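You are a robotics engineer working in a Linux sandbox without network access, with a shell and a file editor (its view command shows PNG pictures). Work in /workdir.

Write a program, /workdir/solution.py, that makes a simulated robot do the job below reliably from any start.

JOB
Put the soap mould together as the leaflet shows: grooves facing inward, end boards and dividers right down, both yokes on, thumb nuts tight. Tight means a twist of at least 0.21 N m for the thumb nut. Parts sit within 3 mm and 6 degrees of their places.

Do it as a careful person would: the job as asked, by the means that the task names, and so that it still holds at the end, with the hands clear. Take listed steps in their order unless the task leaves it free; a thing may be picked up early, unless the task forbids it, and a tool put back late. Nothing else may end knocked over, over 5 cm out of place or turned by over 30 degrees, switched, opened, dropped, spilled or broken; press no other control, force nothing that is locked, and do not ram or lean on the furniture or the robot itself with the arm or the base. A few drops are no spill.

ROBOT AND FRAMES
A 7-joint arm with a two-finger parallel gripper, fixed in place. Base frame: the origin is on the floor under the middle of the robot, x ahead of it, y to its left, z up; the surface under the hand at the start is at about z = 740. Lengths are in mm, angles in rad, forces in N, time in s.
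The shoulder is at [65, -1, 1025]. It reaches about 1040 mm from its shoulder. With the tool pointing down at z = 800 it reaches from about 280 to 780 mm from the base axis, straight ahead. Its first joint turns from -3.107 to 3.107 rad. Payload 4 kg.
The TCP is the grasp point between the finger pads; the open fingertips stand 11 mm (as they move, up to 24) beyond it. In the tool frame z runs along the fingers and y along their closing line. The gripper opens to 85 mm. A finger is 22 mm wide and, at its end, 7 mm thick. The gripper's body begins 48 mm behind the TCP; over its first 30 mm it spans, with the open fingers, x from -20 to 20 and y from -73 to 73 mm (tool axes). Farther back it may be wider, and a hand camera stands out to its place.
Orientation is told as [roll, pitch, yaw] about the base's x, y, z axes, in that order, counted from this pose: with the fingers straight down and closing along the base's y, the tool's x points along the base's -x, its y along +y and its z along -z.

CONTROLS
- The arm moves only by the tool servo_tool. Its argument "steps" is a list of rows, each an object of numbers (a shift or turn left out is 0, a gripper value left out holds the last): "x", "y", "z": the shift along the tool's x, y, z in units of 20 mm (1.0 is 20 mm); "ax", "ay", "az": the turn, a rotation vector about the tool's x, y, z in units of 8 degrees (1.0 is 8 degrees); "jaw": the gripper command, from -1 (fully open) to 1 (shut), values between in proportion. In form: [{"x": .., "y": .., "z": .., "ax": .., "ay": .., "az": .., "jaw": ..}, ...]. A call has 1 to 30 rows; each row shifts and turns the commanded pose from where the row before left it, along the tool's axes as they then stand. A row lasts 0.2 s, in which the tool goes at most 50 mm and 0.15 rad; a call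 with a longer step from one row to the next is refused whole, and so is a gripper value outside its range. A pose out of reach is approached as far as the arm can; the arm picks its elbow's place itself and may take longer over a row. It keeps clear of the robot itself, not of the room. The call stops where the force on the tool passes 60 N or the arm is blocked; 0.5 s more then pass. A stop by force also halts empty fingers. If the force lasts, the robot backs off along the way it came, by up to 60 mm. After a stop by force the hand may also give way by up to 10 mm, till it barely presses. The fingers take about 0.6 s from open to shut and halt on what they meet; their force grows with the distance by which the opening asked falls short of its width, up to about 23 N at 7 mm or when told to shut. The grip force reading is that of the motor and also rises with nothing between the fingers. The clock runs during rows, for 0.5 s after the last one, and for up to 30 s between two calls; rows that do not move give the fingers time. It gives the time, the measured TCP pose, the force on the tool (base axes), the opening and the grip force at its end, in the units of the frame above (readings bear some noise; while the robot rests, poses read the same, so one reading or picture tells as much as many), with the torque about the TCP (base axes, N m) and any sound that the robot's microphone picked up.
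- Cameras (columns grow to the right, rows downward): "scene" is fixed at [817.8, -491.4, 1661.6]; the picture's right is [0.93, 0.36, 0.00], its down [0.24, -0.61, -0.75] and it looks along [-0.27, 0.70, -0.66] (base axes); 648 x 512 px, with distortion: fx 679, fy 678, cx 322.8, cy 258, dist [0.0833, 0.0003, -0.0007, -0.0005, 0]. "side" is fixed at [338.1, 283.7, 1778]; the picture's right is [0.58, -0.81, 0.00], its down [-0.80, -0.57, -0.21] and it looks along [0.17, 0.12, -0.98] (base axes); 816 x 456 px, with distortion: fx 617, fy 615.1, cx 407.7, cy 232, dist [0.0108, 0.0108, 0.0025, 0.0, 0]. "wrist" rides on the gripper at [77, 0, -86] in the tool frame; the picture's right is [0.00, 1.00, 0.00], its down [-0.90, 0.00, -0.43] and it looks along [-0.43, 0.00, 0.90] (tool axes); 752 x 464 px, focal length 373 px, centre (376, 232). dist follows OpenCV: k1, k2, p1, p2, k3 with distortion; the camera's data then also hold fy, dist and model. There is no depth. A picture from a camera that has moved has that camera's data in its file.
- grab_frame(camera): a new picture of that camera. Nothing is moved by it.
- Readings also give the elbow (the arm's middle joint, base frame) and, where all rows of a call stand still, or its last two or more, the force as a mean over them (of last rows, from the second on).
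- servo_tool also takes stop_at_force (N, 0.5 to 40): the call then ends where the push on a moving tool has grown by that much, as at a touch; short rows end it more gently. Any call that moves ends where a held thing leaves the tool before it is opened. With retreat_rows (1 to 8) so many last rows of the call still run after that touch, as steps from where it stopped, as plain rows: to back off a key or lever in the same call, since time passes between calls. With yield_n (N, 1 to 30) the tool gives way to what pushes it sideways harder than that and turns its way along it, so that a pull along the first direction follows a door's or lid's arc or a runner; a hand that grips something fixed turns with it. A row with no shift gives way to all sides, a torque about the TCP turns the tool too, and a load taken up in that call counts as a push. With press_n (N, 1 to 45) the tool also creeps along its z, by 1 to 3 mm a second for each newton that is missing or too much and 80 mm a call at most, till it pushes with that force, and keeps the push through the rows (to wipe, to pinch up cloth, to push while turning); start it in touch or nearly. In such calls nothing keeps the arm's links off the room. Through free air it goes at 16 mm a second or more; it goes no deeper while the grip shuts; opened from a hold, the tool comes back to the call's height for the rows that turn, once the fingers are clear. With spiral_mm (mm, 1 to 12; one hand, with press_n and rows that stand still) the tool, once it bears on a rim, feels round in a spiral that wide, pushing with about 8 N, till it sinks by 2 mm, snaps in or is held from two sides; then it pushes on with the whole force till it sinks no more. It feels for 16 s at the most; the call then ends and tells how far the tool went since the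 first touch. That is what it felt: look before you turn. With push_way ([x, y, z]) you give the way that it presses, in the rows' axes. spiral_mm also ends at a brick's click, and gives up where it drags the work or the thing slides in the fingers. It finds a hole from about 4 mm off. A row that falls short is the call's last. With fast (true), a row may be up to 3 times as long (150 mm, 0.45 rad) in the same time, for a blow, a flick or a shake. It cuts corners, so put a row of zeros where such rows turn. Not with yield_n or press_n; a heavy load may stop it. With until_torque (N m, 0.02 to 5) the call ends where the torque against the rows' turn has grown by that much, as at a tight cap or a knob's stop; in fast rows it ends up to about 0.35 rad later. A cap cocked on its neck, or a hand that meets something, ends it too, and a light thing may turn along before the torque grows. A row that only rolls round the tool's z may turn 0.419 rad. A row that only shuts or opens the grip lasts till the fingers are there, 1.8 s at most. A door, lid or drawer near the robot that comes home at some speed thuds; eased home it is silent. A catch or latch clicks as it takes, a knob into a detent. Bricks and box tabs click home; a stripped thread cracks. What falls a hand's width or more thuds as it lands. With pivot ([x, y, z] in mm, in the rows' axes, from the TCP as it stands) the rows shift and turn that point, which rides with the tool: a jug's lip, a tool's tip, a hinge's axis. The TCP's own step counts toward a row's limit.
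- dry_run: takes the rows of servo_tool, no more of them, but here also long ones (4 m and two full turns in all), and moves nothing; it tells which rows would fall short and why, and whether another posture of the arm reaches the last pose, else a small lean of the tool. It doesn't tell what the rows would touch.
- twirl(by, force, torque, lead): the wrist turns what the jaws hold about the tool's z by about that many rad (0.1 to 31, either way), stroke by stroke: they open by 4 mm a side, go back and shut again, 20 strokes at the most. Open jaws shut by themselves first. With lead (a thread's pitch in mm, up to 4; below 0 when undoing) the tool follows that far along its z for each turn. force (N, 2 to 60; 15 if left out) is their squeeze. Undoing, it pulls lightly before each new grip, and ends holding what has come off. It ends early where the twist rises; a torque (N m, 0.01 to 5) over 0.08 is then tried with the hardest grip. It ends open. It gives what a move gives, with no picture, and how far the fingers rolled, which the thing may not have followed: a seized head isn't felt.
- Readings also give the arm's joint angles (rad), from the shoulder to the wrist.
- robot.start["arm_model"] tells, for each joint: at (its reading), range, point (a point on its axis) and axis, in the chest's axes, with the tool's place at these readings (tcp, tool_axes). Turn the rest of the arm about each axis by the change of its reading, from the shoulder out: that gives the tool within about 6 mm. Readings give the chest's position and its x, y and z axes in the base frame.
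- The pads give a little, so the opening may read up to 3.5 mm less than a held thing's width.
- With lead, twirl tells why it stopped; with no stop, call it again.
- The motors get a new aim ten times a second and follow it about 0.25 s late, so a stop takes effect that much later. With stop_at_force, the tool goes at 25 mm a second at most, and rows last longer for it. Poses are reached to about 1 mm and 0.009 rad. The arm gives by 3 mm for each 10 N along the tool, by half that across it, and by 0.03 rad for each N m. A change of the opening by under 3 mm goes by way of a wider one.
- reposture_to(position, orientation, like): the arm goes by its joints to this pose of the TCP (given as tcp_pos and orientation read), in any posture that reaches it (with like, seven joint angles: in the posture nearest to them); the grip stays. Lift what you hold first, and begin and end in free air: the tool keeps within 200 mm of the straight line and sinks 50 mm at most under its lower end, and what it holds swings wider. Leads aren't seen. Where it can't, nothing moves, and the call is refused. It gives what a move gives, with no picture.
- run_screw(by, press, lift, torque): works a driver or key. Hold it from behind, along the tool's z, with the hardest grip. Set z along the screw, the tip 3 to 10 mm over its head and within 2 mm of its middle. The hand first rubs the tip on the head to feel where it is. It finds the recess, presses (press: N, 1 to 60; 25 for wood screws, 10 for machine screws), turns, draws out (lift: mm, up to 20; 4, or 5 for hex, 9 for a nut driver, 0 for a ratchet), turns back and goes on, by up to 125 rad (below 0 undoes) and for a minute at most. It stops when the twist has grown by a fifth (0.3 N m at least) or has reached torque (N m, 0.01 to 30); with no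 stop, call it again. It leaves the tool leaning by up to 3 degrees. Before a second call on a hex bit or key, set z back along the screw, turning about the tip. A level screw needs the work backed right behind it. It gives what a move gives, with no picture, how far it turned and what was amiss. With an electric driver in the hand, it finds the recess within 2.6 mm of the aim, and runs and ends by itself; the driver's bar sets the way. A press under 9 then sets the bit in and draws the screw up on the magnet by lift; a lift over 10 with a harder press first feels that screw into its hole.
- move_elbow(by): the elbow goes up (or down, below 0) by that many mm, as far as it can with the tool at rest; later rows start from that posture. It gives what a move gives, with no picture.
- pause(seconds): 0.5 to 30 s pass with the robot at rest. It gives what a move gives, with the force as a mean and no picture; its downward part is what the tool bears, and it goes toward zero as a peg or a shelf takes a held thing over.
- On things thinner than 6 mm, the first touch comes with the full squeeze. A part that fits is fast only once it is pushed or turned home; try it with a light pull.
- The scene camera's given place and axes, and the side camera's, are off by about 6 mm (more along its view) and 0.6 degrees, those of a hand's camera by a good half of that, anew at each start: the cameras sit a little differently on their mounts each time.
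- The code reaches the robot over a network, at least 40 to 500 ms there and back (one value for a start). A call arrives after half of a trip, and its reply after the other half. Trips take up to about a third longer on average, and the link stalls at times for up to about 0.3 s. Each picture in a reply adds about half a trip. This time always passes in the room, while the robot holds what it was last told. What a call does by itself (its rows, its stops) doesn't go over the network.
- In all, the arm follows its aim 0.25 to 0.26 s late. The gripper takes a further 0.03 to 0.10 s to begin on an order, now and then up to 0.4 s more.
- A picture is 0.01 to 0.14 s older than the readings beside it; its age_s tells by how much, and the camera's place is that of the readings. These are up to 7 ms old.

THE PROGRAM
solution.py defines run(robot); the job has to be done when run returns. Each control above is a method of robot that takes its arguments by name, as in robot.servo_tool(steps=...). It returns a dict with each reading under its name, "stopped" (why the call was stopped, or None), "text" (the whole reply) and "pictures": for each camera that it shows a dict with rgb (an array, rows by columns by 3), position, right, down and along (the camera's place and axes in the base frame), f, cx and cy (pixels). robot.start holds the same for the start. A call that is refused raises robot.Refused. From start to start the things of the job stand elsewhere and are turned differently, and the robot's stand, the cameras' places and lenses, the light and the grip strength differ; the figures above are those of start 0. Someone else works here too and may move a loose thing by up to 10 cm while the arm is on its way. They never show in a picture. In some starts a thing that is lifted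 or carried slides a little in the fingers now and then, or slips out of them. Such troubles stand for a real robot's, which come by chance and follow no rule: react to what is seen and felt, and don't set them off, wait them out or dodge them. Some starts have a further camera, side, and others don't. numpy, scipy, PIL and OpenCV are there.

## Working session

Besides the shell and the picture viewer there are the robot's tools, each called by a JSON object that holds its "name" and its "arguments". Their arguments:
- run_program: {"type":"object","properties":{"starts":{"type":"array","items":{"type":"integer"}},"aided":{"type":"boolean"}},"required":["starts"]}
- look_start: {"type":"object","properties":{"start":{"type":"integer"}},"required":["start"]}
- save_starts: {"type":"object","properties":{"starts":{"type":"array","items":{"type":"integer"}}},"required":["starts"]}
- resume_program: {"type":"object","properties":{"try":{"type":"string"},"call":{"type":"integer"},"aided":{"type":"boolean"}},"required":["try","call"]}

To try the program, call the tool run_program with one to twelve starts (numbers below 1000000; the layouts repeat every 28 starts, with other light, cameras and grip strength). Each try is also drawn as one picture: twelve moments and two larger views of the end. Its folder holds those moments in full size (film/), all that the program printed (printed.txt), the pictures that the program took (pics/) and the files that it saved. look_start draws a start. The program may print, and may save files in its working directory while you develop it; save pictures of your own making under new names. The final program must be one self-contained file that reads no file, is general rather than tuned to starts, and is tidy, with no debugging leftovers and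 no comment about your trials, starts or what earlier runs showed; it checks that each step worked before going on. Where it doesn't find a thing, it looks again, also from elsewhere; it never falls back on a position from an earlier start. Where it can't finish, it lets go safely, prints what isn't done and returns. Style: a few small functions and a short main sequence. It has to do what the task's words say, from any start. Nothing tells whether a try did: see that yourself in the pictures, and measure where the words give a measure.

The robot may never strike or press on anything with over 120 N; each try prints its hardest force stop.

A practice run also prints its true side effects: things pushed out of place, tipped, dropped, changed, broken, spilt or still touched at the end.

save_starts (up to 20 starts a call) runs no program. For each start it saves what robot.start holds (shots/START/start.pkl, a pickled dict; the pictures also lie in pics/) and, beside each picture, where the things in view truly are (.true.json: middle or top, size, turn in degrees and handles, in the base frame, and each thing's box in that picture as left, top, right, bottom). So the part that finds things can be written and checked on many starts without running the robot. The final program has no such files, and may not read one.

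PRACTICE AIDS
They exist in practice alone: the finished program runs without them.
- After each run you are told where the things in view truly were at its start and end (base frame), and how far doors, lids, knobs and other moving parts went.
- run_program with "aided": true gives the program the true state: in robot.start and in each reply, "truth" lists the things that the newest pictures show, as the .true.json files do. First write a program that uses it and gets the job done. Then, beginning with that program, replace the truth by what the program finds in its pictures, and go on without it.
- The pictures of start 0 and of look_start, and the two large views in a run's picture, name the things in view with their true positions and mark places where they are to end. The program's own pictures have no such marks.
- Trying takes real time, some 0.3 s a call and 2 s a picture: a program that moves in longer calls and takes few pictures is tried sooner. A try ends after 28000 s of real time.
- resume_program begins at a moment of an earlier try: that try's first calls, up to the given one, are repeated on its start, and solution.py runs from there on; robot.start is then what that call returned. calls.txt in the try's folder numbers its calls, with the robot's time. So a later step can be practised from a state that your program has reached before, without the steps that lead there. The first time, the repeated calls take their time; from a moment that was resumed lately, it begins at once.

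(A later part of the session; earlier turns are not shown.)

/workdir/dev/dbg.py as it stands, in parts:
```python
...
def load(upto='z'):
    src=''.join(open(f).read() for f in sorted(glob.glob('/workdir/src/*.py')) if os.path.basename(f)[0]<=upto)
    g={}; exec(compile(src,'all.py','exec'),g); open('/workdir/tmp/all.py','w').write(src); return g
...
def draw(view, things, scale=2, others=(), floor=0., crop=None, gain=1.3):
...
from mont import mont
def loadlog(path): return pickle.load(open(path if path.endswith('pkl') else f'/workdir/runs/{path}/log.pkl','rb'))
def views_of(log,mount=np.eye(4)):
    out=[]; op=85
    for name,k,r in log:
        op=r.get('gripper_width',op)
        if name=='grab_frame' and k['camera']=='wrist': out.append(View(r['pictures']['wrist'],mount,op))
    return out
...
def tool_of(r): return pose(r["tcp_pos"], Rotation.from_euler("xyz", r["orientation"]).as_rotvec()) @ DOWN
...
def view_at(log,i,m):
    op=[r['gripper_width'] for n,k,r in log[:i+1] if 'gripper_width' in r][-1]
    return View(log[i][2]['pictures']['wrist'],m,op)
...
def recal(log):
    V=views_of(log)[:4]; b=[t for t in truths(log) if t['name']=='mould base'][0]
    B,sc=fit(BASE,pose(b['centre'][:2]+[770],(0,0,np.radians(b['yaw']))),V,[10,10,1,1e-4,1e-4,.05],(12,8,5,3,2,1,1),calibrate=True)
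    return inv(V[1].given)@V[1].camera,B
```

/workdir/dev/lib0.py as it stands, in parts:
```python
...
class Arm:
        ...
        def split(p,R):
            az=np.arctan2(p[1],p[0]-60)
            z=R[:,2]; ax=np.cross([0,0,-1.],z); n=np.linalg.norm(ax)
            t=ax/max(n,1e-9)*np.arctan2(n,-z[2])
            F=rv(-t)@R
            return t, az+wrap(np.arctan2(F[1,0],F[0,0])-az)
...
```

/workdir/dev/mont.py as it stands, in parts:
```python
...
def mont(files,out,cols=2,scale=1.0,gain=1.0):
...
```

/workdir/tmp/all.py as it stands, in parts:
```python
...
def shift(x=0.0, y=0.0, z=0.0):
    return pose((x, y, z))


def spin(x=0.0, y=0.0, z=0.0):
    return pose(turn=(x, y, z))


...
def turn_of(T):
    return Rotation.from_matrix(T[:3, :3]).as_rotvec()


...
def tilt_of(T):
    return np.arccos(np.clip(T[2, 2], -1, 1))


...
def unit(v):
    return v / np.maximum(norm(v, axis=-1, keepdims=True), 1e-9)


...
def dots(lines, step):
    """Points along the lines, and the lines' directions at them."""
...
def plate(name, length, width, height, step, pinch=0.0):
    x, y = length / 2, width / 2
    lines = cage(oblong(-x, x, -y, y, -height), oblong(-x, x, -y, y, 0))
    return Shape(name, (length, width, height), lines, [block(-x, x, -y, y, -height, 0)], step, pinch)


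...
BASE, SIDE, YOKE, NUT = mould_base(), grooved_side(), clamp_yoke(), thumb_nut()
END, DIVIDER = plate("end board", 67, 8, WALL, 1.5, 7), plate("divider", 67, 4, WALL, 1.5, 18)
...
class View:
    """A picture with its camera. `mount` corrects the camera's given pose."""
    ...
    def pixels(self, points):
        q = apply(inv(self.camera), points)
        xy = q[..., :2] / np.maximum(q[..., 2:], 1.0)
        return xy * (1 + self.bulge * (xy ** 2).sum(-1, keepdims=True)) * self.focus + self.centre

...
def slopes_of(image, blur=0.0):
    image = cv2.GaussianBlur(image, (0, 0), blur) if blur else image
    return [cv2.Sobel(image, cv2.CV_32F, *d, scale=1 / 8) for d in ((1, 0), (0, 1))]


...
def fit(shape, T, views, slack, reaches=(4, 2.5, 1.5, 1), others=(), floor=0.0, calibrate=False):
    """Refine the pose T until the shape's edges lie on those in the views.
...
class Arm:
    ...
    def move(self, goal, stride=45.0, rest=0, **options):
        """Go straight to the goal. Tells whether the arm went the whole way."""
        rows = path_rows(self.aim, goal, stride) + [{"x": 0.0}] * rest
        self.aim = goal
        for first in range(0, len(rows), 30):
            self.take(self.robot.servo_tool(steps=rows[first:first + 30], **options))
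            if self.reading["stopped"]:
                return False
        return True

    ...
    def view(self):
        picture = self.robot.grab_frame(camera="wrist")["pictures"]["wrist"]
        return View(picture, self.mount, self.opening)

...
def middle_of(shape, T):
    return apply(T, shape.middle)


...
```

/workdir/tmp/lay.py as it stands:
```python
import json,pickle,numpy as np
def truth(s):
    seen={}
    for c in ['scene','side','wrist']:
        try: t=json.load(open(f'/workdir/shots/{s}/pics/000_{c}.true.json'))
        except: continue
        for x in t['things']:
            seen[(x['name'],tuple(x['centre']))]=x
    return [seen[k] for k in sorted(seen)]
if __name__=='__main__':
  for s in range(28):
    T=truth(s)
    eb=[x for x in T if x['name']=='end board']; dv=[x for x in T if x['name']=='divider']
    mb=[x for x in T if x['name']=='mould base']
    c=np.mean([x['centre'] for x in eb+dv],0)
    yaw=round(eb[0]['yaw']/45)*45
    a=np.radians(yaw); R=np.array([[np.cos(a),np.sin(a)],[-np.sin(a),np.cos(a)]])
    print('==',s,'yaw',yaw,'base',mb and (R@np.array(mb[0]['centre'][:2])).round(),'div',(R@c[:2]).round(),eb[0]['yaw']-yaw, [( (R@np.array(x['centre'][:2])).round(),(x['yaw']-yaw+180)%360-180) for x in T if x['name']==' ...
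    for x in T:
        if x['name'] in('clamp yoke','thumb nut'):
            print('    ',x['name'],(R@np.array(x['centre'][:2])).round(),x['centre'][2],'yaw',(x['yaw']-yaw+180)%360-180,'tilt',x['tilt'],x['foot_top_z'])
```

```bash
cd /workdir; cat dev/mont.py; python3 tmp/lay.py | cut -c1-330 | head -120; cat shots/0/pics/000_scene.true.json 2>/dev/null | head -c 1500; ls shots/0 shots/0/pics
```

```text
import sys,cv2,numpy as np
def mont(files,out,cols=2,scale=1.0,gain=1.0):
    ims=[]
    for f in files:
        im=cv2.imread(f) if isinstance(f,str) else f
        im=np.clip(im*gain,0,255).astype(np.uint8)
        if scale!=1: im=cv2.resize(im,None,fx=scale,fy=scale,interpolation=cv2.INTER_CUBIC if scale>1 else cv2.INTER_AREA)
        if isinstance(f,str): cv2.putText(im,f.split('/')[-1][:-4],(5,15),0,.5,(0,255,255),1)
        ims.append(im)
    h=max(i.shape[0] for i in ims); w=max(i.shape[1] for i in ims)
    ims=[cv2.copyMakeBorder(i,0,h-i.shape[0],0,w-i.shape[1],0) for i in ims]
    while len(ims)%cols: ims.append(np.zeros_like(ims[0]))
    cv2.imwrite(out,np.vstack([np.hstack(ims[i:i+cols]) for i in range(0,len(ims),cols)]))
if __name__=='__main__':
    mont(sys.argv[5:],sys.argv[1],int(sys.argv[2]),float(sys.argv[3]),float(sys.argv[4]))
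== 0 yaw -45 base [ 62. 643.] div [327. 675.] -1.0 [(array([-248.,  657.]), 3.0), (array([-251.,  712.]), -177.0)]
     clamp yoke [-293.  513.] 755.0 yaw -97.0 tilt 7 [740.0, 770.0]
     clamp yoke [-151.  507.] 748.0 yaw 175.0 tilt 0 [740.0, 757.0]
     thumb nut [225. 536.] 750.0 yaw 135.0 tilt 20 [736.0, 764.0]
     thumb nut [404. 584.] 759.0 yaw 156.0 tilt 0 [752.0, 767.0]
== 1 yaw -90 base [] div [227. 686.] 0.0 [(array([-349.,  657.]), 3.0), (array([-352.,  712.]), -177.0)]
     clamp yoke [-476.  518.] 755.0 yaw 53.0 tilt 7 [740.0, 770.0]
     clamp yoke [-251.  605.] 757.0 yaw 31.0 tilt 6 [743.0, 771.0]
     thumb nut [108. 540.] 747.0 yaw -108.0 tilt 0 [740.0, 755.0]
     thumb nut [284. 542.] 754.0 yaw -6.0 tilt 90 [736.0, 773.0]
== 2 yaw -135 base [-88. 593.] div [177. 624.] -5.0 [(array([-397.,  612.]), -3.0), (array([-395.,  666.]), 177.0)]
     clamp yoke [-293.  517.] 755.0 yaw 126.0 tilt 8 [740.0, 771.0]
     clamp yoke [-465.  519.] 760.0 yaw -18.0 tilt 0 [752.0, 769.0]
     thumb nut [237. 510.] 759.0 yaw 66.0 tilt 0 [752.0, 767.0]
     thumb nut [ 65. 453.] 747.0 yaw 9.0 tilt 0 [740.0, 755.0]
== 3 yaw -135 base [-88. 593.] div [177. 635.] 0.0 [(array([-374.,  616.]), -1.0), (array([-373.,  671.]), 179.0)]
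     clamp yoke [-307.  525.] 760.0 yaw 10.0 tilt 0 [752.0, 769.0]
     clamp yoke [-491.  536.] 753.0 yaw -48.0 tilt 0 [745.0, 762.0]
     thumb nut [210. 525.] 759.0 yaw -9.0 tilt 0 [752.0, 767.0]
     thumb nut [ 88. 514.] 759.0 yaw 132.0 tilt 0 [752.0, 767.0]
== 4 yaw -135 base [ 62. 593.] div [327. 636.] 0.0 [(array([-274.,  607.]), -7.0), (array([-268.,  661.]), 173.0)]
     clamp yoke [-170.  520.] 756.0 yaw -100.0 tilt 6 [742.0, 770.0]
     clamp yoke [-330.  508.] 755.0 yaw -126.0 tilt 7 [740.0, 770.0]
     thumb nut [345. 479.] 747.0 yaw -179.0 tilt 0 [740.0, 755.0]
     thumb nut [283. 495.] 750.0 yaw 38.0 tilt 20 [736.0, 764.0]
== 5 yaw -135 base [ 12. 593.] div [277. 635.] 0.0 [(array([-278.,  607.]), 0.0), (array([-278.,  663.]), -180.0)]
     clamp yoke [-239.  509.] 755.0 yaw 105.0 tilt 7 [740.0, 770.0]
     clamp yoke [-434.  501.] 748.0 yaw 77.0 tilt 0 [740.0, 757.0]
     thumb nut [337. 464.] 747.0 yaw -40.0 tilt 0 [740.0, 755.0]
     thumb nut [253. 520.] 759.0 yaw 88.0 tilt 0 [752.0, 767.0]
== 6 yaw -135 base [-38. 643.] div [227. 685.] 0.0 [(array([-328.,  658.]), 0.0), (array([-328.,  713.]), -180.0)]
     clamp yoke [-245.  532.] 748.0 yaw -4.0 tilt 0 [740.0, 757.0]
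     clamp yoke [-434.  540.] 755.0 yaw 76.0 tilt 7 [740.0, 770.0]
     thumb nut [252. 519.] 747.0 yaw -29.0 tilt 0 [740.0, 755.0]
     thumb nut [131. 617.] 759.0 yaw 142.0 tilt 0 [752.0, 767.0]
== 7 yaw -135 base [ 12. 593.] div [277. 635.] 0.0 [(array([-281.,  605.]), -2.0), (array([-279.,  660.]), 178.0)]
     clamp yoke [-133.  547.] 751.0 yaw -97.0 tilt 90 [740.0, 762.0]
     clamp yoke [-326.  449.] 748.0 yaw 158.0 tilt 0 [740.0, 757.0]
     thumb nut [349. 559.] 759.0 yaw -88.0 tilt 0 [752.0, 767.0]
     thumb nut [256. 526.] 759.0 yaw -179.0 tilt 0 [752.0, 767.0]
== 8 yaw -135 base [-38. 593.] div [226. 629.] -1.0 [(array([-324.,  611.]), -2.0), (array([-322.,  666.]), 178.0)]
     clamp yoke [-236.  464.] 748.0 yaw 177.0 tilt 0 [740.0, 757.0]
     clamp yoke [-371.  461.] 748.0 yaw 165.0 tilt 0 [740.0, 757.0]
     thumb nut [298. 461.] 747.0 yaw -179.0 tilt 0 [740.0, 755.0]
     thumb nut [137. 495.] 754.0 yaw -10.0 tilt 55 [736.0, 771.0]
== 9 yaw -135 base [112. 593.] div [367. 624.] -3.0 [(array([-182.,  610.]), 2.0), (array([-184.,  665.]), -178.0)]
     clamp yoke [-129.  561.] 760.0 yaw 22.0 tilt 0 [752.0, 769.0]
     clamp yoke [-307.  502.] 752.0 yaw -64.0 tilt 20 [740.0, 764.0]
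     thumb nut [433. 506.] 759.0 yaw -37.0 tilt 0 [752.0, 767.0]
     thumb nut [290. 559.] 759.0 yaw -39.0 tilt 0 [752.0, 767.0]
== 10 yaw -135 base [ 12. 643.] div [277. 686.] 0.0 [(array([-278.,  658.]), 0.0), (array([-278.,  713.]), -180.0)]
     clamp yoke [-217.  500.] 748.0 yaw -124.0 tilt 0 [740.0, 757.0]
     clamp yoke [-303.  601.] 760.0 yaw 171.0 tilt 0 [752.0, 769.0]
     thumb nut [303. 541.] 747.0 yaw 134.0 tilt 0 [740.0, 755.0]
     thumb nut [189. 527.] 747.0 yaw 33.0 tilt 0 [740.0, 755.0]
== 11 yaw -135 base [ 12. 593.] div [277. 635.] 0.0 [(array([-278.,  607.]), 0.0), (array([-278.,  663.]), -180.0)]
     clamp yoke [-163.  455.] 748.0 yaw 152.0 tilt 0 [740.0, 757.0]
     clamp yoke [-365.  530.] 757.0 yaw -52.0 tilt 8 [742.0, 771.0]
     thumb nut [296. 525.] 759.0 yaw -155.0 tilt 0 [752.0, 767.0]
     thumb nut [237. 499.] 753.0 yaw 164.0 tilt 47 [733.0, 772.0]
== 12 yaw -135 base [-88. 643.] div [163. 655.] -2.0 [(array([-419.,  657.]), -1.0), (array([-418.,  712.]), 179.0)]
     clamp yoke [-297.  518.] 748.0 yaw -10.0 tilt 0 [740.0, 757.0]
     clamp yoke [-520.  544.] 752.0 yaw 147.0 tilt 5 [740.0, 764.0]
     thumb nut [227. 555.] 759.0 yaw -110.0 tilt 0 [752.0, 767.0]
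     thumb nut [109. 511.] 747.0 yaw -120.0 tilt 0 [740.0, 755.0]
== 13 yaw -135 base [-38. 643.] div [227. 685.] 0.0 [(array([-334.,  658.]), -1.0), (array([-334.,  713.]), 179.0)]
     clamp yoke [-272.  525.] 755.0 yaw 97.0 tilt 7 [740.0, 770.0]
     clamp yoke [-482.  586.] 755.0 yaw -160.0 tilt 7 [740.0, 770.0]
     thumb nut [300. 528.] 747.0 yaw -113.0 tilt 0 [740.0, 755.0]
     thumb nut [101. 547.] 747.0 yaw -13.0 tilt 0 [740.0, 755.0]
== 14 yaw -135 base [] div [223. 674.] 3.0 [(array([-328.,  658.]), 0.0), (array([-328.,  713.]), -180.0)]
     clamp yoke [-206.  513.] 748.0 yaw 148.0 tilt 0 [740.0, 757.0]
     clamp yoke [-378.  534.] 755.0 yaw 108.0 tilt 7 [740.0, 770.0]
     thumb nut [259. 503.] 747.0 yaw 58.0 tilt 0 [740.0, 755.0]
     thumb nut [197. 550.] 759.0 yaw 112.0 tilt 0 [752.0, 767.0]
== 15 yaw -135 base [] div [326. 618.] 6.0 [(array([-221.,  609.]), 0.0), (array([-223.,  664.]), -180.0)]
     clamp yoke [-131.  489.] 755.0 yaw 55.0 tilt 7 [740.0, 770.0]
     clamp yoke [-349.  530.] 755.0 yaw -11.0 tilt 7 [740.0, 770.0]
     thumb nut [373. 540.] 759.0 yaw -47.0 tilt 0 [752.0, 767.0]
     thumb nut [173. 492.] 747.0 yaw 117.0 tilt 0 [740.0, 755.0]
== 16 yaw -135 base [-38. 593.] div [227. 636.] 0.0 [(array([-330.,  605.]), 1.0), (array([-331.,  660.]), -179.0)]
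     clamp yoke [-227.  469.] 748.0 yaw -144.0 tilt 0 [740.0, 757.0]
     clamp yoke [-359.  493.] 755.0 yaw 117.0 tilt 7 [740.0, 770.0]
     thumb nut [275. 477.] 747.0 yaw -173.0 tilt 0 [740.0, 755.0]
     thumb nut [180. 475.] 747.0 yaw 28.0 tilt 0 [740.0, 755.0]
== 17 yaw -135 base [ 12. 643.] div [277. 686.] 0.0 [(array([-279.,  663.]), 7.0), (array([-286.,  718.]), -173.0)]
     clamp yoke [-181.  594.] 757.0 yaw 157.0 tilt 5 [744.0, 770.0]
     clamp yoke [-382.  578.] 755.0 yaw -41.0 tilt 8 [741.0, 770.0]
     thumb nut [361. 519.] 747.0 yaw -20.0 tilt 0 [740.0, 755.0]
     thumb nut [247. 560.] 759.0 yaw -15.0 tilt 0 [752.0, 767.0]
== 18 yaw -135 base [ 12. 593.] div [277. 635.] 0.0 [(array([-269.,  612.]), 2.0), (array([-271.,  667.]), -178.0)]
     clamp yoke [-171.  458.] 748.0 yaw 30.0 tilt 0 [740.0, 757.0]
     clamp yoke [-356.  503.] 755.0 yaw 97.0 tilt 7 [740.0, 770.0]
     thumb nut [352. 457.] 747.0 yaw 86.0 tilt 0 [740.0, 755.0]
     thumb nut [187. 480.] 747.0 yaw -74.0 tilt 0 [740.0, 755.0]
== 19 yaw -135 base [ 12. 593.] div [277. 635.] 0.0 [(array([-284.,  618.]), -2.0), (array([-282.,  672.]), 178.0)]
     clamp yoke [-173.  473.] 748.0 yaw -172.0 tilt 0 [740.0, 757.0]
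     clamp yoke [-313.  492.] 755.0 yaw 121.0 tilt 7 [740.0, 770.0]
     thumb nut [361. 478.] 747.0 yaw -109.0 tilt 0 [740.0, 755.0]
     thumb nut [235. 460.] 747.0 yaw 139.0 tilt 0 [740.0, 755.0]
== 20 yaw -135 base [] div [277. 635.] 0.0 [(array([-291.,  610.]), 3.0), (array([-295.,  664.]), -177.0)]
     clamp yoke [-180.  521.] 755.0 yaw -85.0 tilt 7 [740.0, 770.0]
     clamp yoke [-323.  508.] 755.0 yaw -104.0 tilt 7 [740.0, 770.0]
     thumb nut [250. 462.] 747.0 yaw 97.0 tilt 0 [740.0, 755.0]
     thumb nut [334. 560.] 759.0 yaw -176.0 tilt 0 [752.0, 767.0]
== 21 yaw -135 base [] div [227. 636.] 0.0 [(array([-342.,  605.]), 3.0), (array([-345.,  660.]), -177.0)]
     clamp yoke [-281.  503.] 755.0 yaw -132.0 tilt 7 [740.0, 770.0]
     clamp yoke [-390.  521.] 756.0 yaw -46.0 tilt 9 [741.0, 772.0]
     thumb nut [303. 472.] 747.0 yaw 77.0 tilt 0 [740.0, 755.0]
     thumb nut [189. 496.] 750.0 yaw -125.0 tilt 22 [735.0, 764.0]
== 22 yaw -135 base [ 12. 593.] div [277. 635.] 0.0 [(array([-318.,  604.]), 5.0), (array([-322.,  659.]), -175.0)]
     clamp yoke [-223.  450.] 748.0 yaw -172.0 tilt 0 [740.0, 757.0]
     clamp yoke [-345.  529.] 756.0 yaw 88.0 tilt 6 [743.0, 770.0]
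     thumb nut [336. 482.] 747.0 yaw -92.0 tilt 0 [740.0, 755.0]
     thumb nut [199. 510.] 759.0 yaw -19.0 tilt 0 [752.0, 767.0]
== 23 yaw -135 base [] div [327. 636.] 0.0 [(array([-228.,  608.]), 0.0), (array([-228.,  663.]), -180.0)]
     clamp yoke [-164.  486.] 751.0 yaw -3.0 tilt 90 [740.0, 762.0]
     clamp yoke [-347.  544.] 755.0 yaw 153.0 tilt 7 [740.0, 770.0]
     thumb nut [411. 520.] 759.0 yaw 123.0 tilt 0 [752.0, 767.0]
     thumb nut [206. 466.] 747.0 yaw -180.0 tilt 0 [740.0, 755.0]
{"time_s": 0.0, "things": [{"name": "grooved side", "centre": [289.0, 640.0, 771.0], "size": [210.0, 12.0, 55.0], "yaw": -42.0, "tilt": 0, "foot_top_z": [744.0, 799.0], "box": [262, 157, 306, 225]}, {"name": "end board", "centre": [654.0, 263.0, 771.0], "size": [67.0, 8.0, 55.0], "yaw": -46.0, "tilt": 0, "foot_top_z": [744.0, 799.0], "box": [380, 332, 404, 379]}, {"name": "divider", "centre": [723.0, 191.0, 771.0], "size": [67.0, 4.0, 55.0], "yaw": -46.0, "tilt": 0, "foot_top_z": [744.0, 799.0], "box": [408, 375, 434, 426]}, {"name": "clamp yoke", "centre": [155.0, 570.0, 755.0], "size": [104.0, 22.0, 17.0], "yaw": -142.0, "tilt": 7, "foot_top_z": [740.0, 770.0], "box": [190, 189, 239, 213]}, {"name": "grooved side", "centre": [326.0, 681.0, 771.0], "size": [210.0, 12.0, 55.0], "yaw": 138.0, "tilt": 0, "foot_top_z": [744.0, 799.0], "box": [283, 151, 329, 218]}, {"name": "end board", "centre": [693.0, 301.0, 771.0], "size": [67.0, 8.0, 55.0], "yaw": -46.0, "tilt": 0, "foot_top_z": [744.0, 799.0], "box": [407, 323, 433, 370]}, {"name": "divider", "centre": [763.0, 229.0, 771.0], "size": [67.0, 4.0, 55.0], "yaw": -46.0, "tilt": 0, "foot_top_z": [744.0, 799.0], "box": [437, 364, 464, 415]}, {"name": "clamp yoke", "centre": [252.0, 465.0, 748.0], "size": [104.0, 22.0, 17.0], "yaw":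 130.0, "tilt": 0, "foot_top_z": [740.0, 757.0], "box": [223, 223, 245, 261]}, {"name": "thumb nut", "centre": [538.0, 220.0, 750.0], "size": [30.0, 29.0, 15.0], "yaw": 90.0, "tilt": 20, "foot_top_z": [7shots/0:
pics
start.pkl

shots/0/pics:
000_scene.json
000_scene.png
000_scene.true.json
000_side.json
000_side.png
000_side.true.json
000_wrist.json
000_wrist.png
000_wrist.true.json
```

View /workdir/start0/pics/000_scene.png

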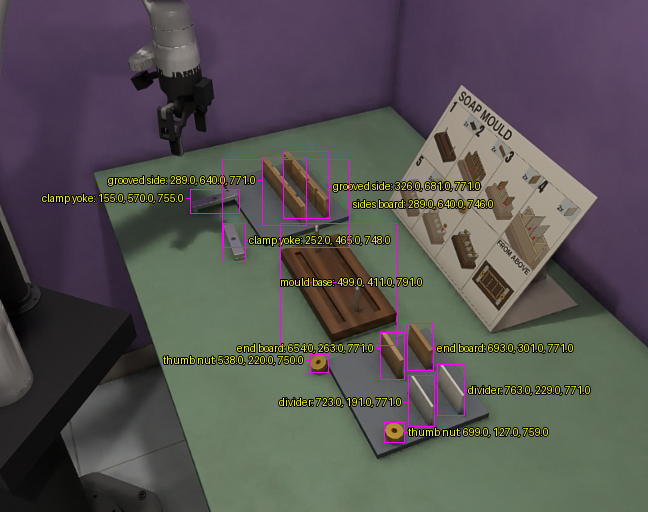

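```bash
cd /workdir; head -40 runs/010_start9/notes.txt | cut -c1-200; cat dev/t6.py
```

```text
base [ 340.  -498.4  770.1] yaw -135.0 z [-0.  0.  1.]
examined grooved side [ 599.3 -340.2  798.4] yaw 46.7 z [-0.01  0.    1.  ] 0.8085370451385738
  grasp [ 0.   -0.   -3.35] [-0.  0. -1.] [ 1. -0. -0.] 16
  hover [ 599.2 -340.4  798. ] yaw 46.7 z [-0.01  0.    1.  ] 0.8271332696889002
  gripped time=44.7 tcp_p=[599.9, -340.5, 794.6] force=[0.0, 0.0, 0.0] wrist=[0.04, -0.01, 0.0] gripp=11.8 grip_=22.9 stopp=None
  hold [ 0.51 -0.35  0.43] [-0.01  1.5   0.14] 0.74
  lowered (0, 0) 5 [ 0.54 -0.2  -0.97] [0.6, -0.5, 0.6]
  seated [ 0.83  0.03 -1.03] [-0.27  0.22  0.08] 0.85
examined grooved side [ 559.  -302.6  798. ] yaw -133.2 z [ 0. -0.  1.] 0.8130830460770267
  grasp [-0.    0.   -3.35] [ 0. -0. -1.] [-1.  0. -0.] 45
  hover [ 559.3 -302.9  798.1] yaw -133.2 z [0.   0.01 1.  ] 0.8244641391195875
  gripped time=99.7 tcp_p=[559.3, -303.7, 791.2] force=[-0.4, 0.1, 0.5] wrist=[0.01, 0.02, 0.07] gripp=12.2 grip_=22.6 stopp=None
  hold [-0.68  0.38  0.36] [-0.   -0.81 -0.2 ] 0.72
  lowered (0, 0) 5 [-0.39  0.05 -0.86] [0.5, 0.2, 0.2]
  seated [-0.91 -0.09 -1.1 ] [-0.8  -0.06  0.08] 0.79
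examined end board [ 200.1 -646.4  797. ] yaw 41.8 z [-0. -0.  1.] 0.8458272699652437
  grasp [-0.    0.    9.63] [ 0. -0. -1.] [-1.  0. -0.] 78
  hover [ 200.1 -646.4  797.3] yaw 41.7 z [-0.   -0.01  1.  ] 0.850467735731798
  gripped time=155.8 tcp_p=[200.3, -646.2, 809.3] force=[-0.2, 0.5, -1.0] wrist=[0.0, 0.0, -0.02] gripp=7.7 grip_=22.7 stopp=None
  hold [0.71 0.08 0.34] [-0.27  0.4  -0.06] 0.75
  lowered (0, 0) 5 [-0.12 -0.18 -1.14] [-0.1, 0.1, 0.6]
  seated [-0.72 -0.06 -1.07] [-4.54  0.9   0.09] 0.74
examined end board [ 236.6 -687.5  797.2] yaw -138.1 z [-0.01  0.    1.  ] 0.8032016361305071
  grasp [-1.66  0.    9.55] [ 0.1 -0.  -1. ] [ 1.  -0.   0.1] 110
  hover [ 237.2 -687.3  797.2] yaw -138.0 z [-0.01  0.01  1.  ] 0.8550353916393779
  gripped time=210.5 tcp_p=[238.6, -687.6, 807.1] force=[-0.2, 2.1, 1.8] wrist=[0.05, 0.02, -0.02] gripp=7.9 grip_=23.3 stopp=None
  hold [-0.19 -0.43  0.22] [-0.37 -0.24 -0.31] 0.73
  lowered (0, 0) 5 [ 0.6   0.25 -1.73] [-0.2, 0.4, 0.3]
  seated [ 0.97 -0.   -0.21] [-9.6  -0.33  0.09] 0.82
examined divider [ 162.9 -754.6  798.5] yaw 41.8 z [-0.03  0.03  1.  ] 0.7936932848191425
  grasp [ 4.89 -0.   -2.19] [-0.3   0.   -0.96] [-0.96  0.    0.3 ] 142
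  hover [ 162.5 -754.8  798.3] yaw 41.8 z [-0.03  0.04  1.  ] 0.805427575951287
  gripped time=265.9 tcp_p=[167.0, -752.5, 796.7] force=[0.0, -0.6, -0.4] wrist=[-0.02, 0.02, 0.0] gripp=3.9 grip_=19.2 stopp=None
  hold [-2.43  0.68 -4.08] [ 0.  -3.1  0.2] 0.65
  lowered (0, 0) 5 [ 0.21 -0.11 -3.57] [1.7, -1.9, 1.2]
  seated [-0.77 -0.47 -0.64] [-1.71  0.61  0.14] 0.81
examined divider [ 127.9 -716.7  798.4] yaw 42.4 z [ 0.02 -0.01  1.  ] 0.7916389928169358
  grasp [ 3.29 -0.   -1.78] [-0.2   0.   -0.98] [-0.98  0.    0.2 ] 174
  hover [ 128.3 -716.3  798. ] yaw 42.2 z [ 0.02 -0.01  1.  ] 0.871835148165813
  gripped time=321.8 tcp_p=[130.6, -714.6, 796.9] force=[0.8, 0.1, -0.7] wrist=[0.02, 0.0, -0.01] gripp=4.1 grip_=19.4 stopp=None
from dbg import *
cal=pickle.load(open('/workdir/tmp/cal.pkl','rb'))
ims=[]
for s in (1,3,7,8,9,11,12,17,20,23,24,27):
    log=loadlog(f'006_start{s}'); m,B=cal[s]; V=views_of(log,m); tr=truths(log)
    row=[]
    for t in tr:
        if t['name']=='thumb nut':
            for v in (V[8],V[9]):
                p=np.array(t['centre'])+np.array([(9*np.cos(a),9*np.sin(a),4) for a in np.arange(12)*.52])
                if v.shows(p).all():
                    row.append(np.round(colour_of(v,p),2))
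    print(s,*row)
    if s in(7,9,23,24,1,8):
        ims.append(np.clip(V[4 if s not in(1,8) else 8].rgb[...,::-1]*1.2,0,255).astype(np.uint8))
mont(ims,'/workdir/tmp/m.png',2,1)
```

```bash
cd /workdir; cat > dev/h1.py <<'EOF'
from dbg import *
import re
def holds(run):
    log=loadlog(run); 
    try: m,B=pickle.load(open(f'/workdir/runs/{run}/cal.pkl','rb'))
    except Exception: m,B=recal(log)
    hov=[]
    name=None
    L=open(f'/workdir/runs/{run}/notes.txt').read().split('\n')
    for l in L:
        if l.startswith('examined'): name=l[9:l.index('[')].strip()
        if l.startswith('  hover'):
            v=[float(x) for x in re.findall(r'-?\d+\.\d*',l)]
            hov.append((name,v))
        if l.startswith('  gripped'):
            t=float(re.search(r'time=([\d.]+)',l).group(1))
            i=[i for i,(n,k,r) in enumerate(log) if r.get('time')==t and n=='servo_tool'][0]
            j=[j for j in range(i,len(log)) if log[j][0]=='grab_frame']
            if not j or log[j[0]-1][2]['gripper_width']>15 or log[j[0]-1][2]['gripper_width']<2: continue
            j=j[0]; name,v=hov[-1]
            shape={s.name:s for s in (SIDE,END,DIVIDER)}[name]
            z=unit(np.array(v[4:7])); x=np.array([np.cos(np.radians(v[3])),np.sin(np.radians(v[3])),0]); x[2]=-(x@z)/z[2]; x=unit(x)
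            T=np.eye(4); T[:3,:3]=np.c_[x,np.cross(z,x),z]; T[:3,3]=v[:3]
            held=inv(tool_of(log[i][2]))@T; held[1,3]=0
            tool=tool_of(log[j-1][2]); view=view_at(log,j,m)
            t=[t for t in log[j][2]['truth'] if t['name']==name]
            c=middle_of(shape,tool@held)
            t=min(t,key=lambda t:norm(t['centre']-c)) if t else None
            yield shape,tool,held,view,t,j
if __name__=='__main__':
    D=[]
    for run in sorted(os.listdir('/workdir/runs')):
        if run[:3] in('009','010'):
            for h in holds(run):
                h[3].fingers=h[3].fingers
                D.append((run,h[0].name)+h[1:])
    print(len(D))
    pickle.dump([(r,n,tool,held,{k:v for k,v in view.__dict__.items() if k!='slopes'},t,j) for r,n,tool,held,view,t,j in D],open('/workdir/tmp/holds.pkl','wb'))
EOF
cd dev; time python3 h1.py
cat > h2.py <<'EOF'
from dbg import *
D=pickle.load(open('/workdir/tmp/holds.pkl','rb'))
def mk(d):
    v=View.__new__(View); v.__dict__.update(d); v.slopes=slopes_of(v.rgb); return v
def crossy(shape,long_step,n):
    x,y,h=shape.size[0]/2,shape.size[1]/2,shape.size[2]
    s=plate(shape.name,*shape.size,long_step)
    P,W=dots([((a,-y+.7,b),(a,y-.7,b)) for a in(-x,x) for b in(0,-h)],(2*y-1.4)/n)
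    s.points,s.ways=np.vstack([s.points,P]),np.vstack([s.ways,W]); return s
for r,n,tool,held,d,t,j in D:
    if n=='grooved side': continue
    v=mk(d); shape=END if n=='end board' else DIVIDER
    out=[]
    for s in (shape,crossy(shape,6,25)):
        guesses=[tool@shift(z=sl)@held@spin(y=tu) for sl in(0,6) for tu in(0,-.15,.15)]
        T,sc=max((fit(s,T,[v],[3,.5,3,.003,.06,.003],(8,5,3,2,1)) for T in guesses),key=lambda r:r[1])
        ch=inv(tool@held)@T@shift(z=-27.5)@shift(z=27.5)
        e=middle_of(shape,T)-t['centre']
        out.append(f"{ch[[0,2],3].round(1)} p{turn_of(ch)[1]*100:5.1f} s{sc:.2f} err{(e@T[:3,:3]).round(1)} tilt {np.degrees(tilt_of(T)):.1f}")
    e0=(middle_of(shape,tool@held)-t['centre'])@(tool@held)[:3,:3]
    print(r[4:].replace('start',''),n[:3],f"lean {np.arcsin(held[2,0]):.1f}",'prior',e0.round(1),t['tilt'],'|',' | '.join(out))
EOF
python3 h2.py
```

```text
59
1 end lean 0.0 prior [-0.4  0.1 -1. ] 1 | [-0.4  0.1] p -0.8 s0.68 err[-0.6  0.5 -0.9] tilt 0.5 | [-0.4  0.1] p -0.8 s0.78 err[-0.6  0.4 -0.9] tilt 0.5
1 end lean 0.0 prior [ 1.2  0.1 -1.3] 0 | [-3.   0.2] p -5.6 s0.71 err[-0.4 -0.1 -1. ] tilt 3.3 | [-0.5  0. ] p -0.3 s0.81 err[ 0.7 -0.1 -1.3] tilt 0.4
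1 div lean -0.1 prior [ 0.6  0.3 -0.3] 1 | [-1.2  1.1] p  0.0 s0.72 err[-0.7  0.1  0.7] tilt 0.3 | [-0.6 -0. ] p -1.3 s0.78 err[ 0.3  0.1 -0.4] tilt 0.8
1 div lean 0.0 prior [-0.5  0.3 -0.8] 0 | [0.1 0. ] p -0.0 s0.72 err[-0.4  0.3 -0.8] tilt 0.4 | [-0.2 -0.4] p  0.4 s0.80 err[-0.8  0.3 -1.2] tilt 0.4
12 end lean 0.0 prior [ 0.6 -0.4 -1.3] 0 | [-0.1  1.3] p -0.3 s0.74 err[ 0.6 -0.1 -0. ] tilt 0.3 | [0.1 0.9] p -0.6 s0.79 err[ 0.9 -0.1 -0.4] tilt 0.4
12 end lean -0.0 prior [ 0.8 -0.5 -2.5] 0 | [0.5 1.5] p  1.3 s0.72 err[ 1.  -0.4 -1. ] tilt 0.3 | [0.7 1.2] p  1.0 s0.80 err[ 1.3 -0.4 -1.3] tilt 0.2
12 div lean 0.0 prior [-1.4 -0.3 -1.8] 1 | [ 0.5 -3.6] p  3.1 s0.67 err[-1.6 -0.5 -5.4] tilt 1.6 | [0.  0.9] p -0.0 s0.65 err[-1.3 -0.5 -0.9] tilt 0.3
12 div lean 0.0 prior [ 0.1 -0.  -0.7] 0 | [0.4 0.3] p  0.4 s0.76 err[ 0.3  0.5 -0.4] tilt 0.3 | [ 0.6 -0.1] p  0.0 s0.81 err[ 0.6  0.5 -0.8] tilt 0.1
11 end lean -0.0 prior [-0.2  0.1 -0.9] 0 | [-2.3  0.6] p -7.3 s0.67 err[-0.5 -0.1 -0.2] tilt 3.9 | [ 1.  -0.3] p -0.9 s0.77 err[ 1.  -0.  -1.2] tilt 0.4
11 end lean -0.0 prior [ 0.1 -0.1  3.8] 1 | [ 2.5 -4.1] p  6.5 s0.71 err[ 0.8 -0.1 -0.1] tilt 3.9 | [-0.5 -5. ] p  0.7 s0.81 err[-0.6 -0.1 -1.2] tilt 0.6
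11 div lean 0.2 prior [-0.4 -0.1 -1.3] 0 | [-0.   0.8] p  0.6 s0.73 err[-0.6 -0.1 -0.5] tilt 0.5 | [0.  0.9] p  0.6 s0.72 err[-0.5 -0.1 -0.4] tilt 0.5
11 div lean -0.0 prior [-0.2 -0.1 -0.5] 0 | [-0.8  0.7] p -1.1 s0.75 err[-0.7  0.1  0.2] tilt 0.5 | [-1.7 -0.5] p  0.4 s0.81 err[-2.   0.1 -1. ] tilt 0.3
17 div lean 0.8 prior [-0.8  0.   0.6] 1 | [-1.1 -2.4] p-11.6 s0.68 err[ 1.1 -0.1 -1.7] tilt 6.7 | [0.2 2.3] p 10.5 s0.72 err[-3.8 -0.   2.6] tilt 5.9
17 div lean 0.2 prior [-0.1  0.3  6.6] 0 | [-0.9 -6.3] p -0.4 s0.66 err[-0.9  0.1  0.3] tilt 0.3 | [-1.2 -6.4] p -0.8 s0.75 err[-1.1  0.1  0.2] tilt 0.1
21 end lean -0.0 prior [ 0.7  0.3 -1.1] 0 | [-2.5  1.6] p -5.1 s0.77 err[-0.4  1.3  0.5] tilt 2.9 | [-0.   0.8] p -0.4 s0.80 err[ 0.8  1.2 -0.3] tilt 0.3
21 end lean 0.0 prior [-0.  -0.4 -1.7] 1 | [-0.2  0.9] p  0.9 s0.69 err[-0.4 -0.9 -0.8] tilt 0.1 | [-0.1  1. ] p  1.0 s0.79 err[-0.4 -0.9 -0.7] tilt 0.2
21 div lean 0.0 prior [-0.6  0.3 -0.9] 0 | [-2.1  0.6] p -7.1 s0.76 err[-0.7  0.8 -0.2] tilt 3.9 | [0.8 0.3] p -1.1 s0.81 err[ 0.5  0.8 -0.7] tilt 0.4
21 div lean -0.0 prior [ 0.1  0.3 -0.8] 1 | [-0.1  0.4] p  2.0 s0.75 err[-0.5 -0.7 -0.4] tilt 1.2 | [-0.3  0.1] p  2.3 s0.81 err[-0.8 -0.7 -0.7] tilt 1.4
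23 end lean 0.0 prior [-0.7 -0.3 -0.3] 0 | [ 0.1 -0.5] p -0.7 s0.69 err[-0.5  0.5 -0.8] tilt 0.5 | [-0.2 -0.9] p -0.3 s0.79 err[-0.8  0.5 -1.2] tilt 0.4
23 end lean -0.1 prior [ 0.8 -0.3 -0.5] 0 | [-0.8  0.8] p  0.9 s0.67 err[-0.2 -0.9  0.3] tilt 0.5 | [-0.1 -0.5] p -0.9 s0.79 err[ 0.9 -0.9 -1. ] tilt 0.7
23 div lean 0.3 prior [-0.3 -0.2  5.9] 1 | [ 0.9 -5.7] p  0.5 s0.47 err[0.4 0.4 0.2] tilt 0.5 | [ 4.5 -2.8] p  7.0 s0.69 err[2.1 0.2 3.3] tilt 4.1
23 div lean 0.1 prior [-0.3 -0.6  0.2] 1 | [1.7 1.1] p -1.9 s0.62 err[ 2.  -0.   1.3] tilt 0.9 | [ 0.4 -1.2] p  1.6 s0.68 err[-0.3 -0.  -1. ] tilt 1.2
24 end lean -0.0 prior [-0.7  0.2 -2.4] 0 | [0.2 0.7] p  0.4 s0.67 err[-0.7 -0.6 -1.7] tilt 0.5 | [0.1 0.7] p  0.5 s0.72 err[-0.7 -0.4 -1.7] tilt 0.4
24 end lean 0.0 prior [-0.6  0.2 -2.7] 1 | [-0.2  1.4] p  1.1 s0.66 err[-1.1 -1.1 -1.3] tilt 1.2 | [-0.1  1.4] p  1.2 s0.72 err[-1.1 -0.8 -1.3] tilt 1.3
24 div lean -0.2 prior [-0.1 -0.5 -1.5] 0 | [-0.8  1.9] p  2.6 s0.61 err[-1.6  0.2  0.3] tilt 1.4 | [0.1 0. ] p -0.2 s0.63 err[ 0.1 -0.1 -1.5] tilt 0.5
24 div lean 0.0 prior [ 0.  -0.1 -1.3] 0 | [2.5 0.4] p  7.2 s0.59 err[ 0.6 -0.6 -0.7] tilt 4.4 | [-0.8  0.1] p  0.6 s0.68 err[-0.9 -0.6 -1.2] tilt 0.6
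25 end lean 0.0 prior [-1.6  0.3  4.2] 1 | [ 2.5 -0.8] p  0.7 s0.67 err[0.7 0.8 3.4] tilt 0.9 | [ 3.  -1.6] p -4.5 s0.73 err[2.8 0.7 2.5] tilt 2.3
7 end lean -0.0 prior [ 0.9  0.2 -0.3] 0 | [-0.6 -0.2] p  0.3 s0.68 err[ 0.2  0.1 -0.5] tilt 0.4 | [-0.5 -0.3] p  0.2 s0.80 err[ 0.3  0.2 -0.6] tilt 0.5
7 end lean 0.0 prior [-1.  -0.3 -1.3] 1 | [-0.3  0.4] p -0.6 s0.69 err[-1.1 -0.1 -0.8] tilt 0.3 | [-0.5  0.1] p -0.4 s0.78 err[-1.3 -0.1 -1.2] tilt 0.2
7 div lean -0.3 prior [ 0.5  0.  -1.6] 0 | [0.2 0. ] p  1.0 s0.69 err[ 0.5 -0.  -1.6] tilt 0.3 | [-2.4  2.3] p -3.5 s0.79 err[-0.8 -0.1  0.7] tilt 2.4
7 div lean 0.0 prior [ 0.4 -0.1 -0.3] 1 | [-3.7  0.6] p -8.6 s0.71 err[-0.9 -0.1  0.4] tilt 5.5 | [ 0.1 -0. ] p -1.2 s0.70 err[ 0.8 -0.1 -0.4] tilt 1.3
8 end lean 0.0 prior [-1.2  0.2 -1.1] 1 | [0.2 0.7] p -1.7 s0.75 err[-0.6 -0.  -0.4] tilt 0.8 | [-0.1  0.3] p -1.2 s0.80 err[-1.  -0.  -0.8] tilt 0.6
8 end lean 0.0 prior [ 0.2 -0.1 -1.1] 1 | [2.1 0.3] p  5.8 s0.72 err[ 0.7 -0.8 -0.7] tilt 3.6 | [-0.9 -0.4] p -0.0 s0.80 err[-0.7 -0.7 -1.5] tilt 0.4
8 div lean -0.0 prior [-0.1  0.2 -0.8] 1 | [ 0.1 -0.2] p  1.7 s0.72 err[-0.4 -0.5 -1. ] tilt 0.6 | [ 0.1 -0.2] p  1.8 s0.79 err[-0.5 -0.4 -1. ] tilt 0.6
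8 div lean 0.0 prior [-0.1  0.1 -0.5] 1 | [-2.  -0.6] p -7.1 s0.71 err[-0.1  0.4 -1.1] tilt 3.8 | [ 0.5 -0.8] p -2.0 s0.77 err[ 1.   0.4 -1.3] tilt 0.8
9 end lean -0.0 prior [ 0.3  0.6 -1.7] 0 | [0.8 0.3] p  0.4 s0.70 err[ 0.9  0.5 -1.4] tilt 0.4 | [0.8 0.2] p  0.4 s0.79 err[ 1.   0.6 -1.5] tilt 0.6
9 end lean 0.1 prior [-0.6  0.6 -1.4] 0 | [-0.1  0.2] p  0.1 s0.73 err[-0.8  0.1 -1.2] tilt 0.1 | [-0.3 -0. ] p  0.4 s0.80 err[-1.   0.2 -1.4] tilt 0.3
9 div lean -0.3 prior [-0.4 -0.1 -0.4] 0 | [-2.4 -4.1] p -3.3 s0.65 err[-2.1  0.6 -4.5] tilt 1.4 | [ 0.7 -0.7] p  0.1 s0.73 err[ 0.3  0.4 -1.1] tilt 0.6
9 div lean -0.2 prior [ 0.2 -0.1 -1.4] 1 | [-1.1 -4.7] p  4.2 s0.67 err[-1.8  0.1 -6.2] tilt 2.5 | [-0.   0.3] p -1.8 s0.78 err[ 0.6  0.1 -1.1] tilt 1.0
real	0m10.080s
user	0m1.967s
sys	0m8.204s
```

```bash
cd /workdir/dev; cat > h2.py <<'EOF'
from dbg import *
D=pickle.load(open('/workdir/tmp/holds.pkl','rb'))
def mk(d):
    v=View.__new__(View); v.__dict__.update(d); v.slopes=slopes_of(v.rgb); return v
def crossy(shape,long_step,n):
    x,y,h=shape.size[0]/2,shape.size[1]/2,shape.size[2]
    s=plate(shape.name,*shape.size,long_step)
    P,W=dots([((a,-y+.7,b),(a,y-.7,b)) for a in(-x,x) for b in(0,-h)],(2*y-1.4)/n)
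    s.points,s.ways=np.vstack([s.points,P]),np.vstack([s.ways,W]); return s
ims=[]
for r,n,tool,held,d,t,j in D:
    if n=='grooved side': continue
    v=mk(d); shape=END if n=='end board' else DIVIDER
    out=[]
    s=crossy(shape,3,14)
    for slack in ([.5,.5,3,.003,.0005,.003],):
        guesses=[shift(z=-sl)@tool@held for sl in(0,3,6,9)]
        R=[fit(s,T,[v],slack,(8,5,3,2,1)) for T in guesses]
        T,sc=max(R,key=lambda r:r[1])
        ch=inv(tool@held)@T@shift(z=-27.5)@shift(z=27.5)
        e=middle_of(shape,T)-t['centre']
        e=e@T[:3,:3]
        out.append(f"{ch[[0,2],3].round(1)} p{turn_of(ch)[1]*100:5.1f} s{sc:.2f} err{e.round(1)} tilt {np.degrees(tilt_of(T)):.1f} {[round(x[1],2) for x in R]}")
    e0=(middle_of(shape,tool@held)-t['centre'])@(tool@held)[:3,:3]
    if abs(e[0])>1.2 or abs(e[2]+.7)>1.2 or e0[2]>2:
        print(r[4:].replace('start',''),n[:3],f"lean {np.arcsin(held[2,0]):.1f}",'prior',e0.round(1),t['tilt'],'|',' | '.join(out))
        if e0[2]>2 or 'start17' in r: ims.append(draw(v,[(s,T)],2)[:,2*300:2*452])
mont(ims,'/workdir/tmp/m.png',6,1)
EOF
python3 h2.py
```

```text
12 div lean 0.0 prior [-1.4 -0.3 -1.8] 1 | [0.  0.9] p -0.0 s0.66 err[-1.3 -0.5 -0.9] tilt 0.2 [np.float64(0.66), np.float64(0.66), np.float64(0.65), np.float64(0.45)]
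11 end lean -0.0 prior [ 0.1 -0.1  3.8] 1 | [-0.1 -4.3] p  0.0 s0.71 err[-0.  -0.1 -0.5] tilt 0.2 [np.float64(0.71), np.float64(0.71), np.float64(0.71), np.float64(0.71)]
11 div lean -0.0 prior [-0.2 -0.1 -0.5] 0 | [-1.3 -0.1] p -0.0 s0.71 err[-1.5  0.1 -0.5] tilt 0.2 [np.float64(0.71), np.float64(0.71), np.float64(0.46), np.float64(0.51)]
17 div lean 0.2 prior [-0.1  0.3  6.6] 0 | [-0.7 -6.1] p  0.0 s0.66 err[-0.8  0.1  0.5] tilt 0.4 [np.float64(0.54), np.float64(0.65), np.float64(0.66), np.float64(0.64)]
21 div lean -0.0 prior [ 0.1  0.3 -0.8] 1 | [0.5 1.5] p  0.0 s0.63 err[ 0.6 -0.7  0.7] tilt 0.2 [np.float64(0.63), np.float64(0.63), np.float64(0.47), np.float64(0.47)]
23 div lean 0.3 prior [-0.3 -0.2  5.9] 1 | [ 0.5 -6. ] p -0.0 s0.48 err[ 0.2  0.4 -0.1] tilt 0.3 [np.float64(0.39), np.float64(0.48), np.float64(0.48), np.float64(0.47)]
25 end lean 0.0 prior [-1.6  0.3  4.2] 1 | [ 0.5 -5.2] p -0.0 s0.58 err[-1.1  0.5 -1. ] tilt 0.5 [np.float64(0.58), np.float64(0.58), np.float64(0.57), np.float64(0.58)]
7 end lean 0.0 prior [-1.  -0.3 -1.3] 1 | [-0.3  0.1] p -0.0 s0.71 err[-1.3 -0.1 -1.2] tilt 0.0 [np.float64(0.71), np.float64(0.71), np.float64(0.71), np.float64(0.44)]
```

View /workdir/tmp/m.png

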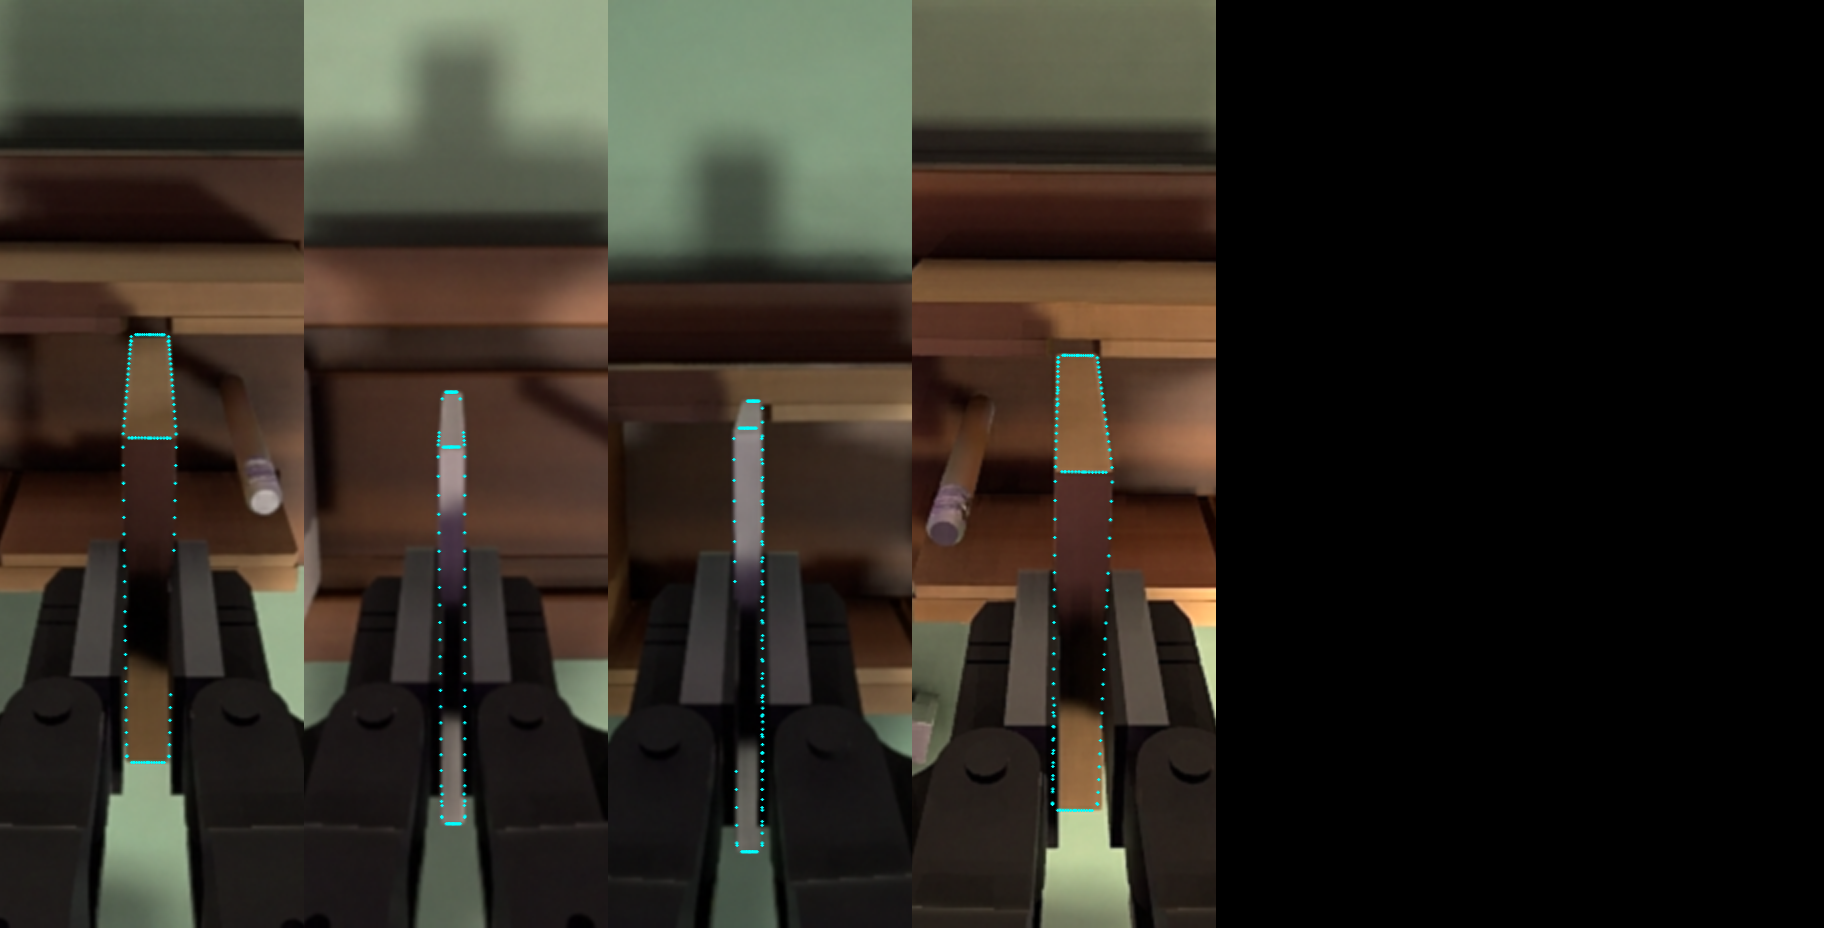

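```bash
cd /workdir/dev; cat > s1.py <<'EOF'
from dbg import *
import re
out={}
for run in ('009_start1','009_start12','010_start7','010_start8','010_start9','010_start11','010_start21','010_start23','010_start24','010_start17'):
    log=loadlog(run); m,B=pickle.load(open(f'/workdir/runs/{run}/cal.pkl','rb'))
    n=int(re.search(r'survey (\d+)',open(f'/workdir/runs/{run}/notes.txt').read()).group(1))
    idx=[i for i in range(n,len(log)) if log[i][0]=='grab_frame']
    pics=[(log[i][2]['pictures']['wrist'],log[i][2]['truth']) for i in idx]
    print(run,len(idx),[sum(t['name']==nm for t in pics[k][1]) for k,nm in((0,'clamp yoke'),(len(pics)-5,'thumb nut'))])
    out[int(run.split('start')[1])]=(m,B,pics)
pickle.dump(out,open('/workdir/tmp/survey.pkl','wb'))
ims=[]
for s,(m,B,pics) in out.items():
    if len(pics)!=10: continue
    nuts=[t for t in pics[5][1] if t['name']=='thumb nut']
    for k,t in enumerate(nuts):
        if t['tilt']>0 or (s in(9,12,7) and k==0):
          for p,_ in pics[6+2*k:8+2*k]:
            v=View(p,m,85); uv=v.pixels(np.array([t['centre']]))[0]
            im=cv2.getRectSubPix(np.ascontiguousarray(p['rgb'][...,::-1]),(90,90),tuple(map(float,uv)))
            im=cv2.resize(im,None,fx=3.3,fy=3.3,interpolation=cv2.INTER_CUBIC); cv2.putText(im,f"{s} {t['tilt']}",(5,20),0,.6,(255,255,255)); ims.append(im)
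mont(ims,'/workdir/tmp/m.png',6,1,1.2)
EOF
python3 s1.py
```

```text
009_start1 10 [2, 2]
009_start12 10 [2, 2]
010_start7 10 [2, 2]
010_start8 10 [2, 2]
010_start9 10 [2, 2]
010_start11 10 [2, 2]
010_start21 10 [2, 2]
010_start23 10 [2, 2]
010_start24 10 [2, 2]
010_start17 10 [2, 2]
```

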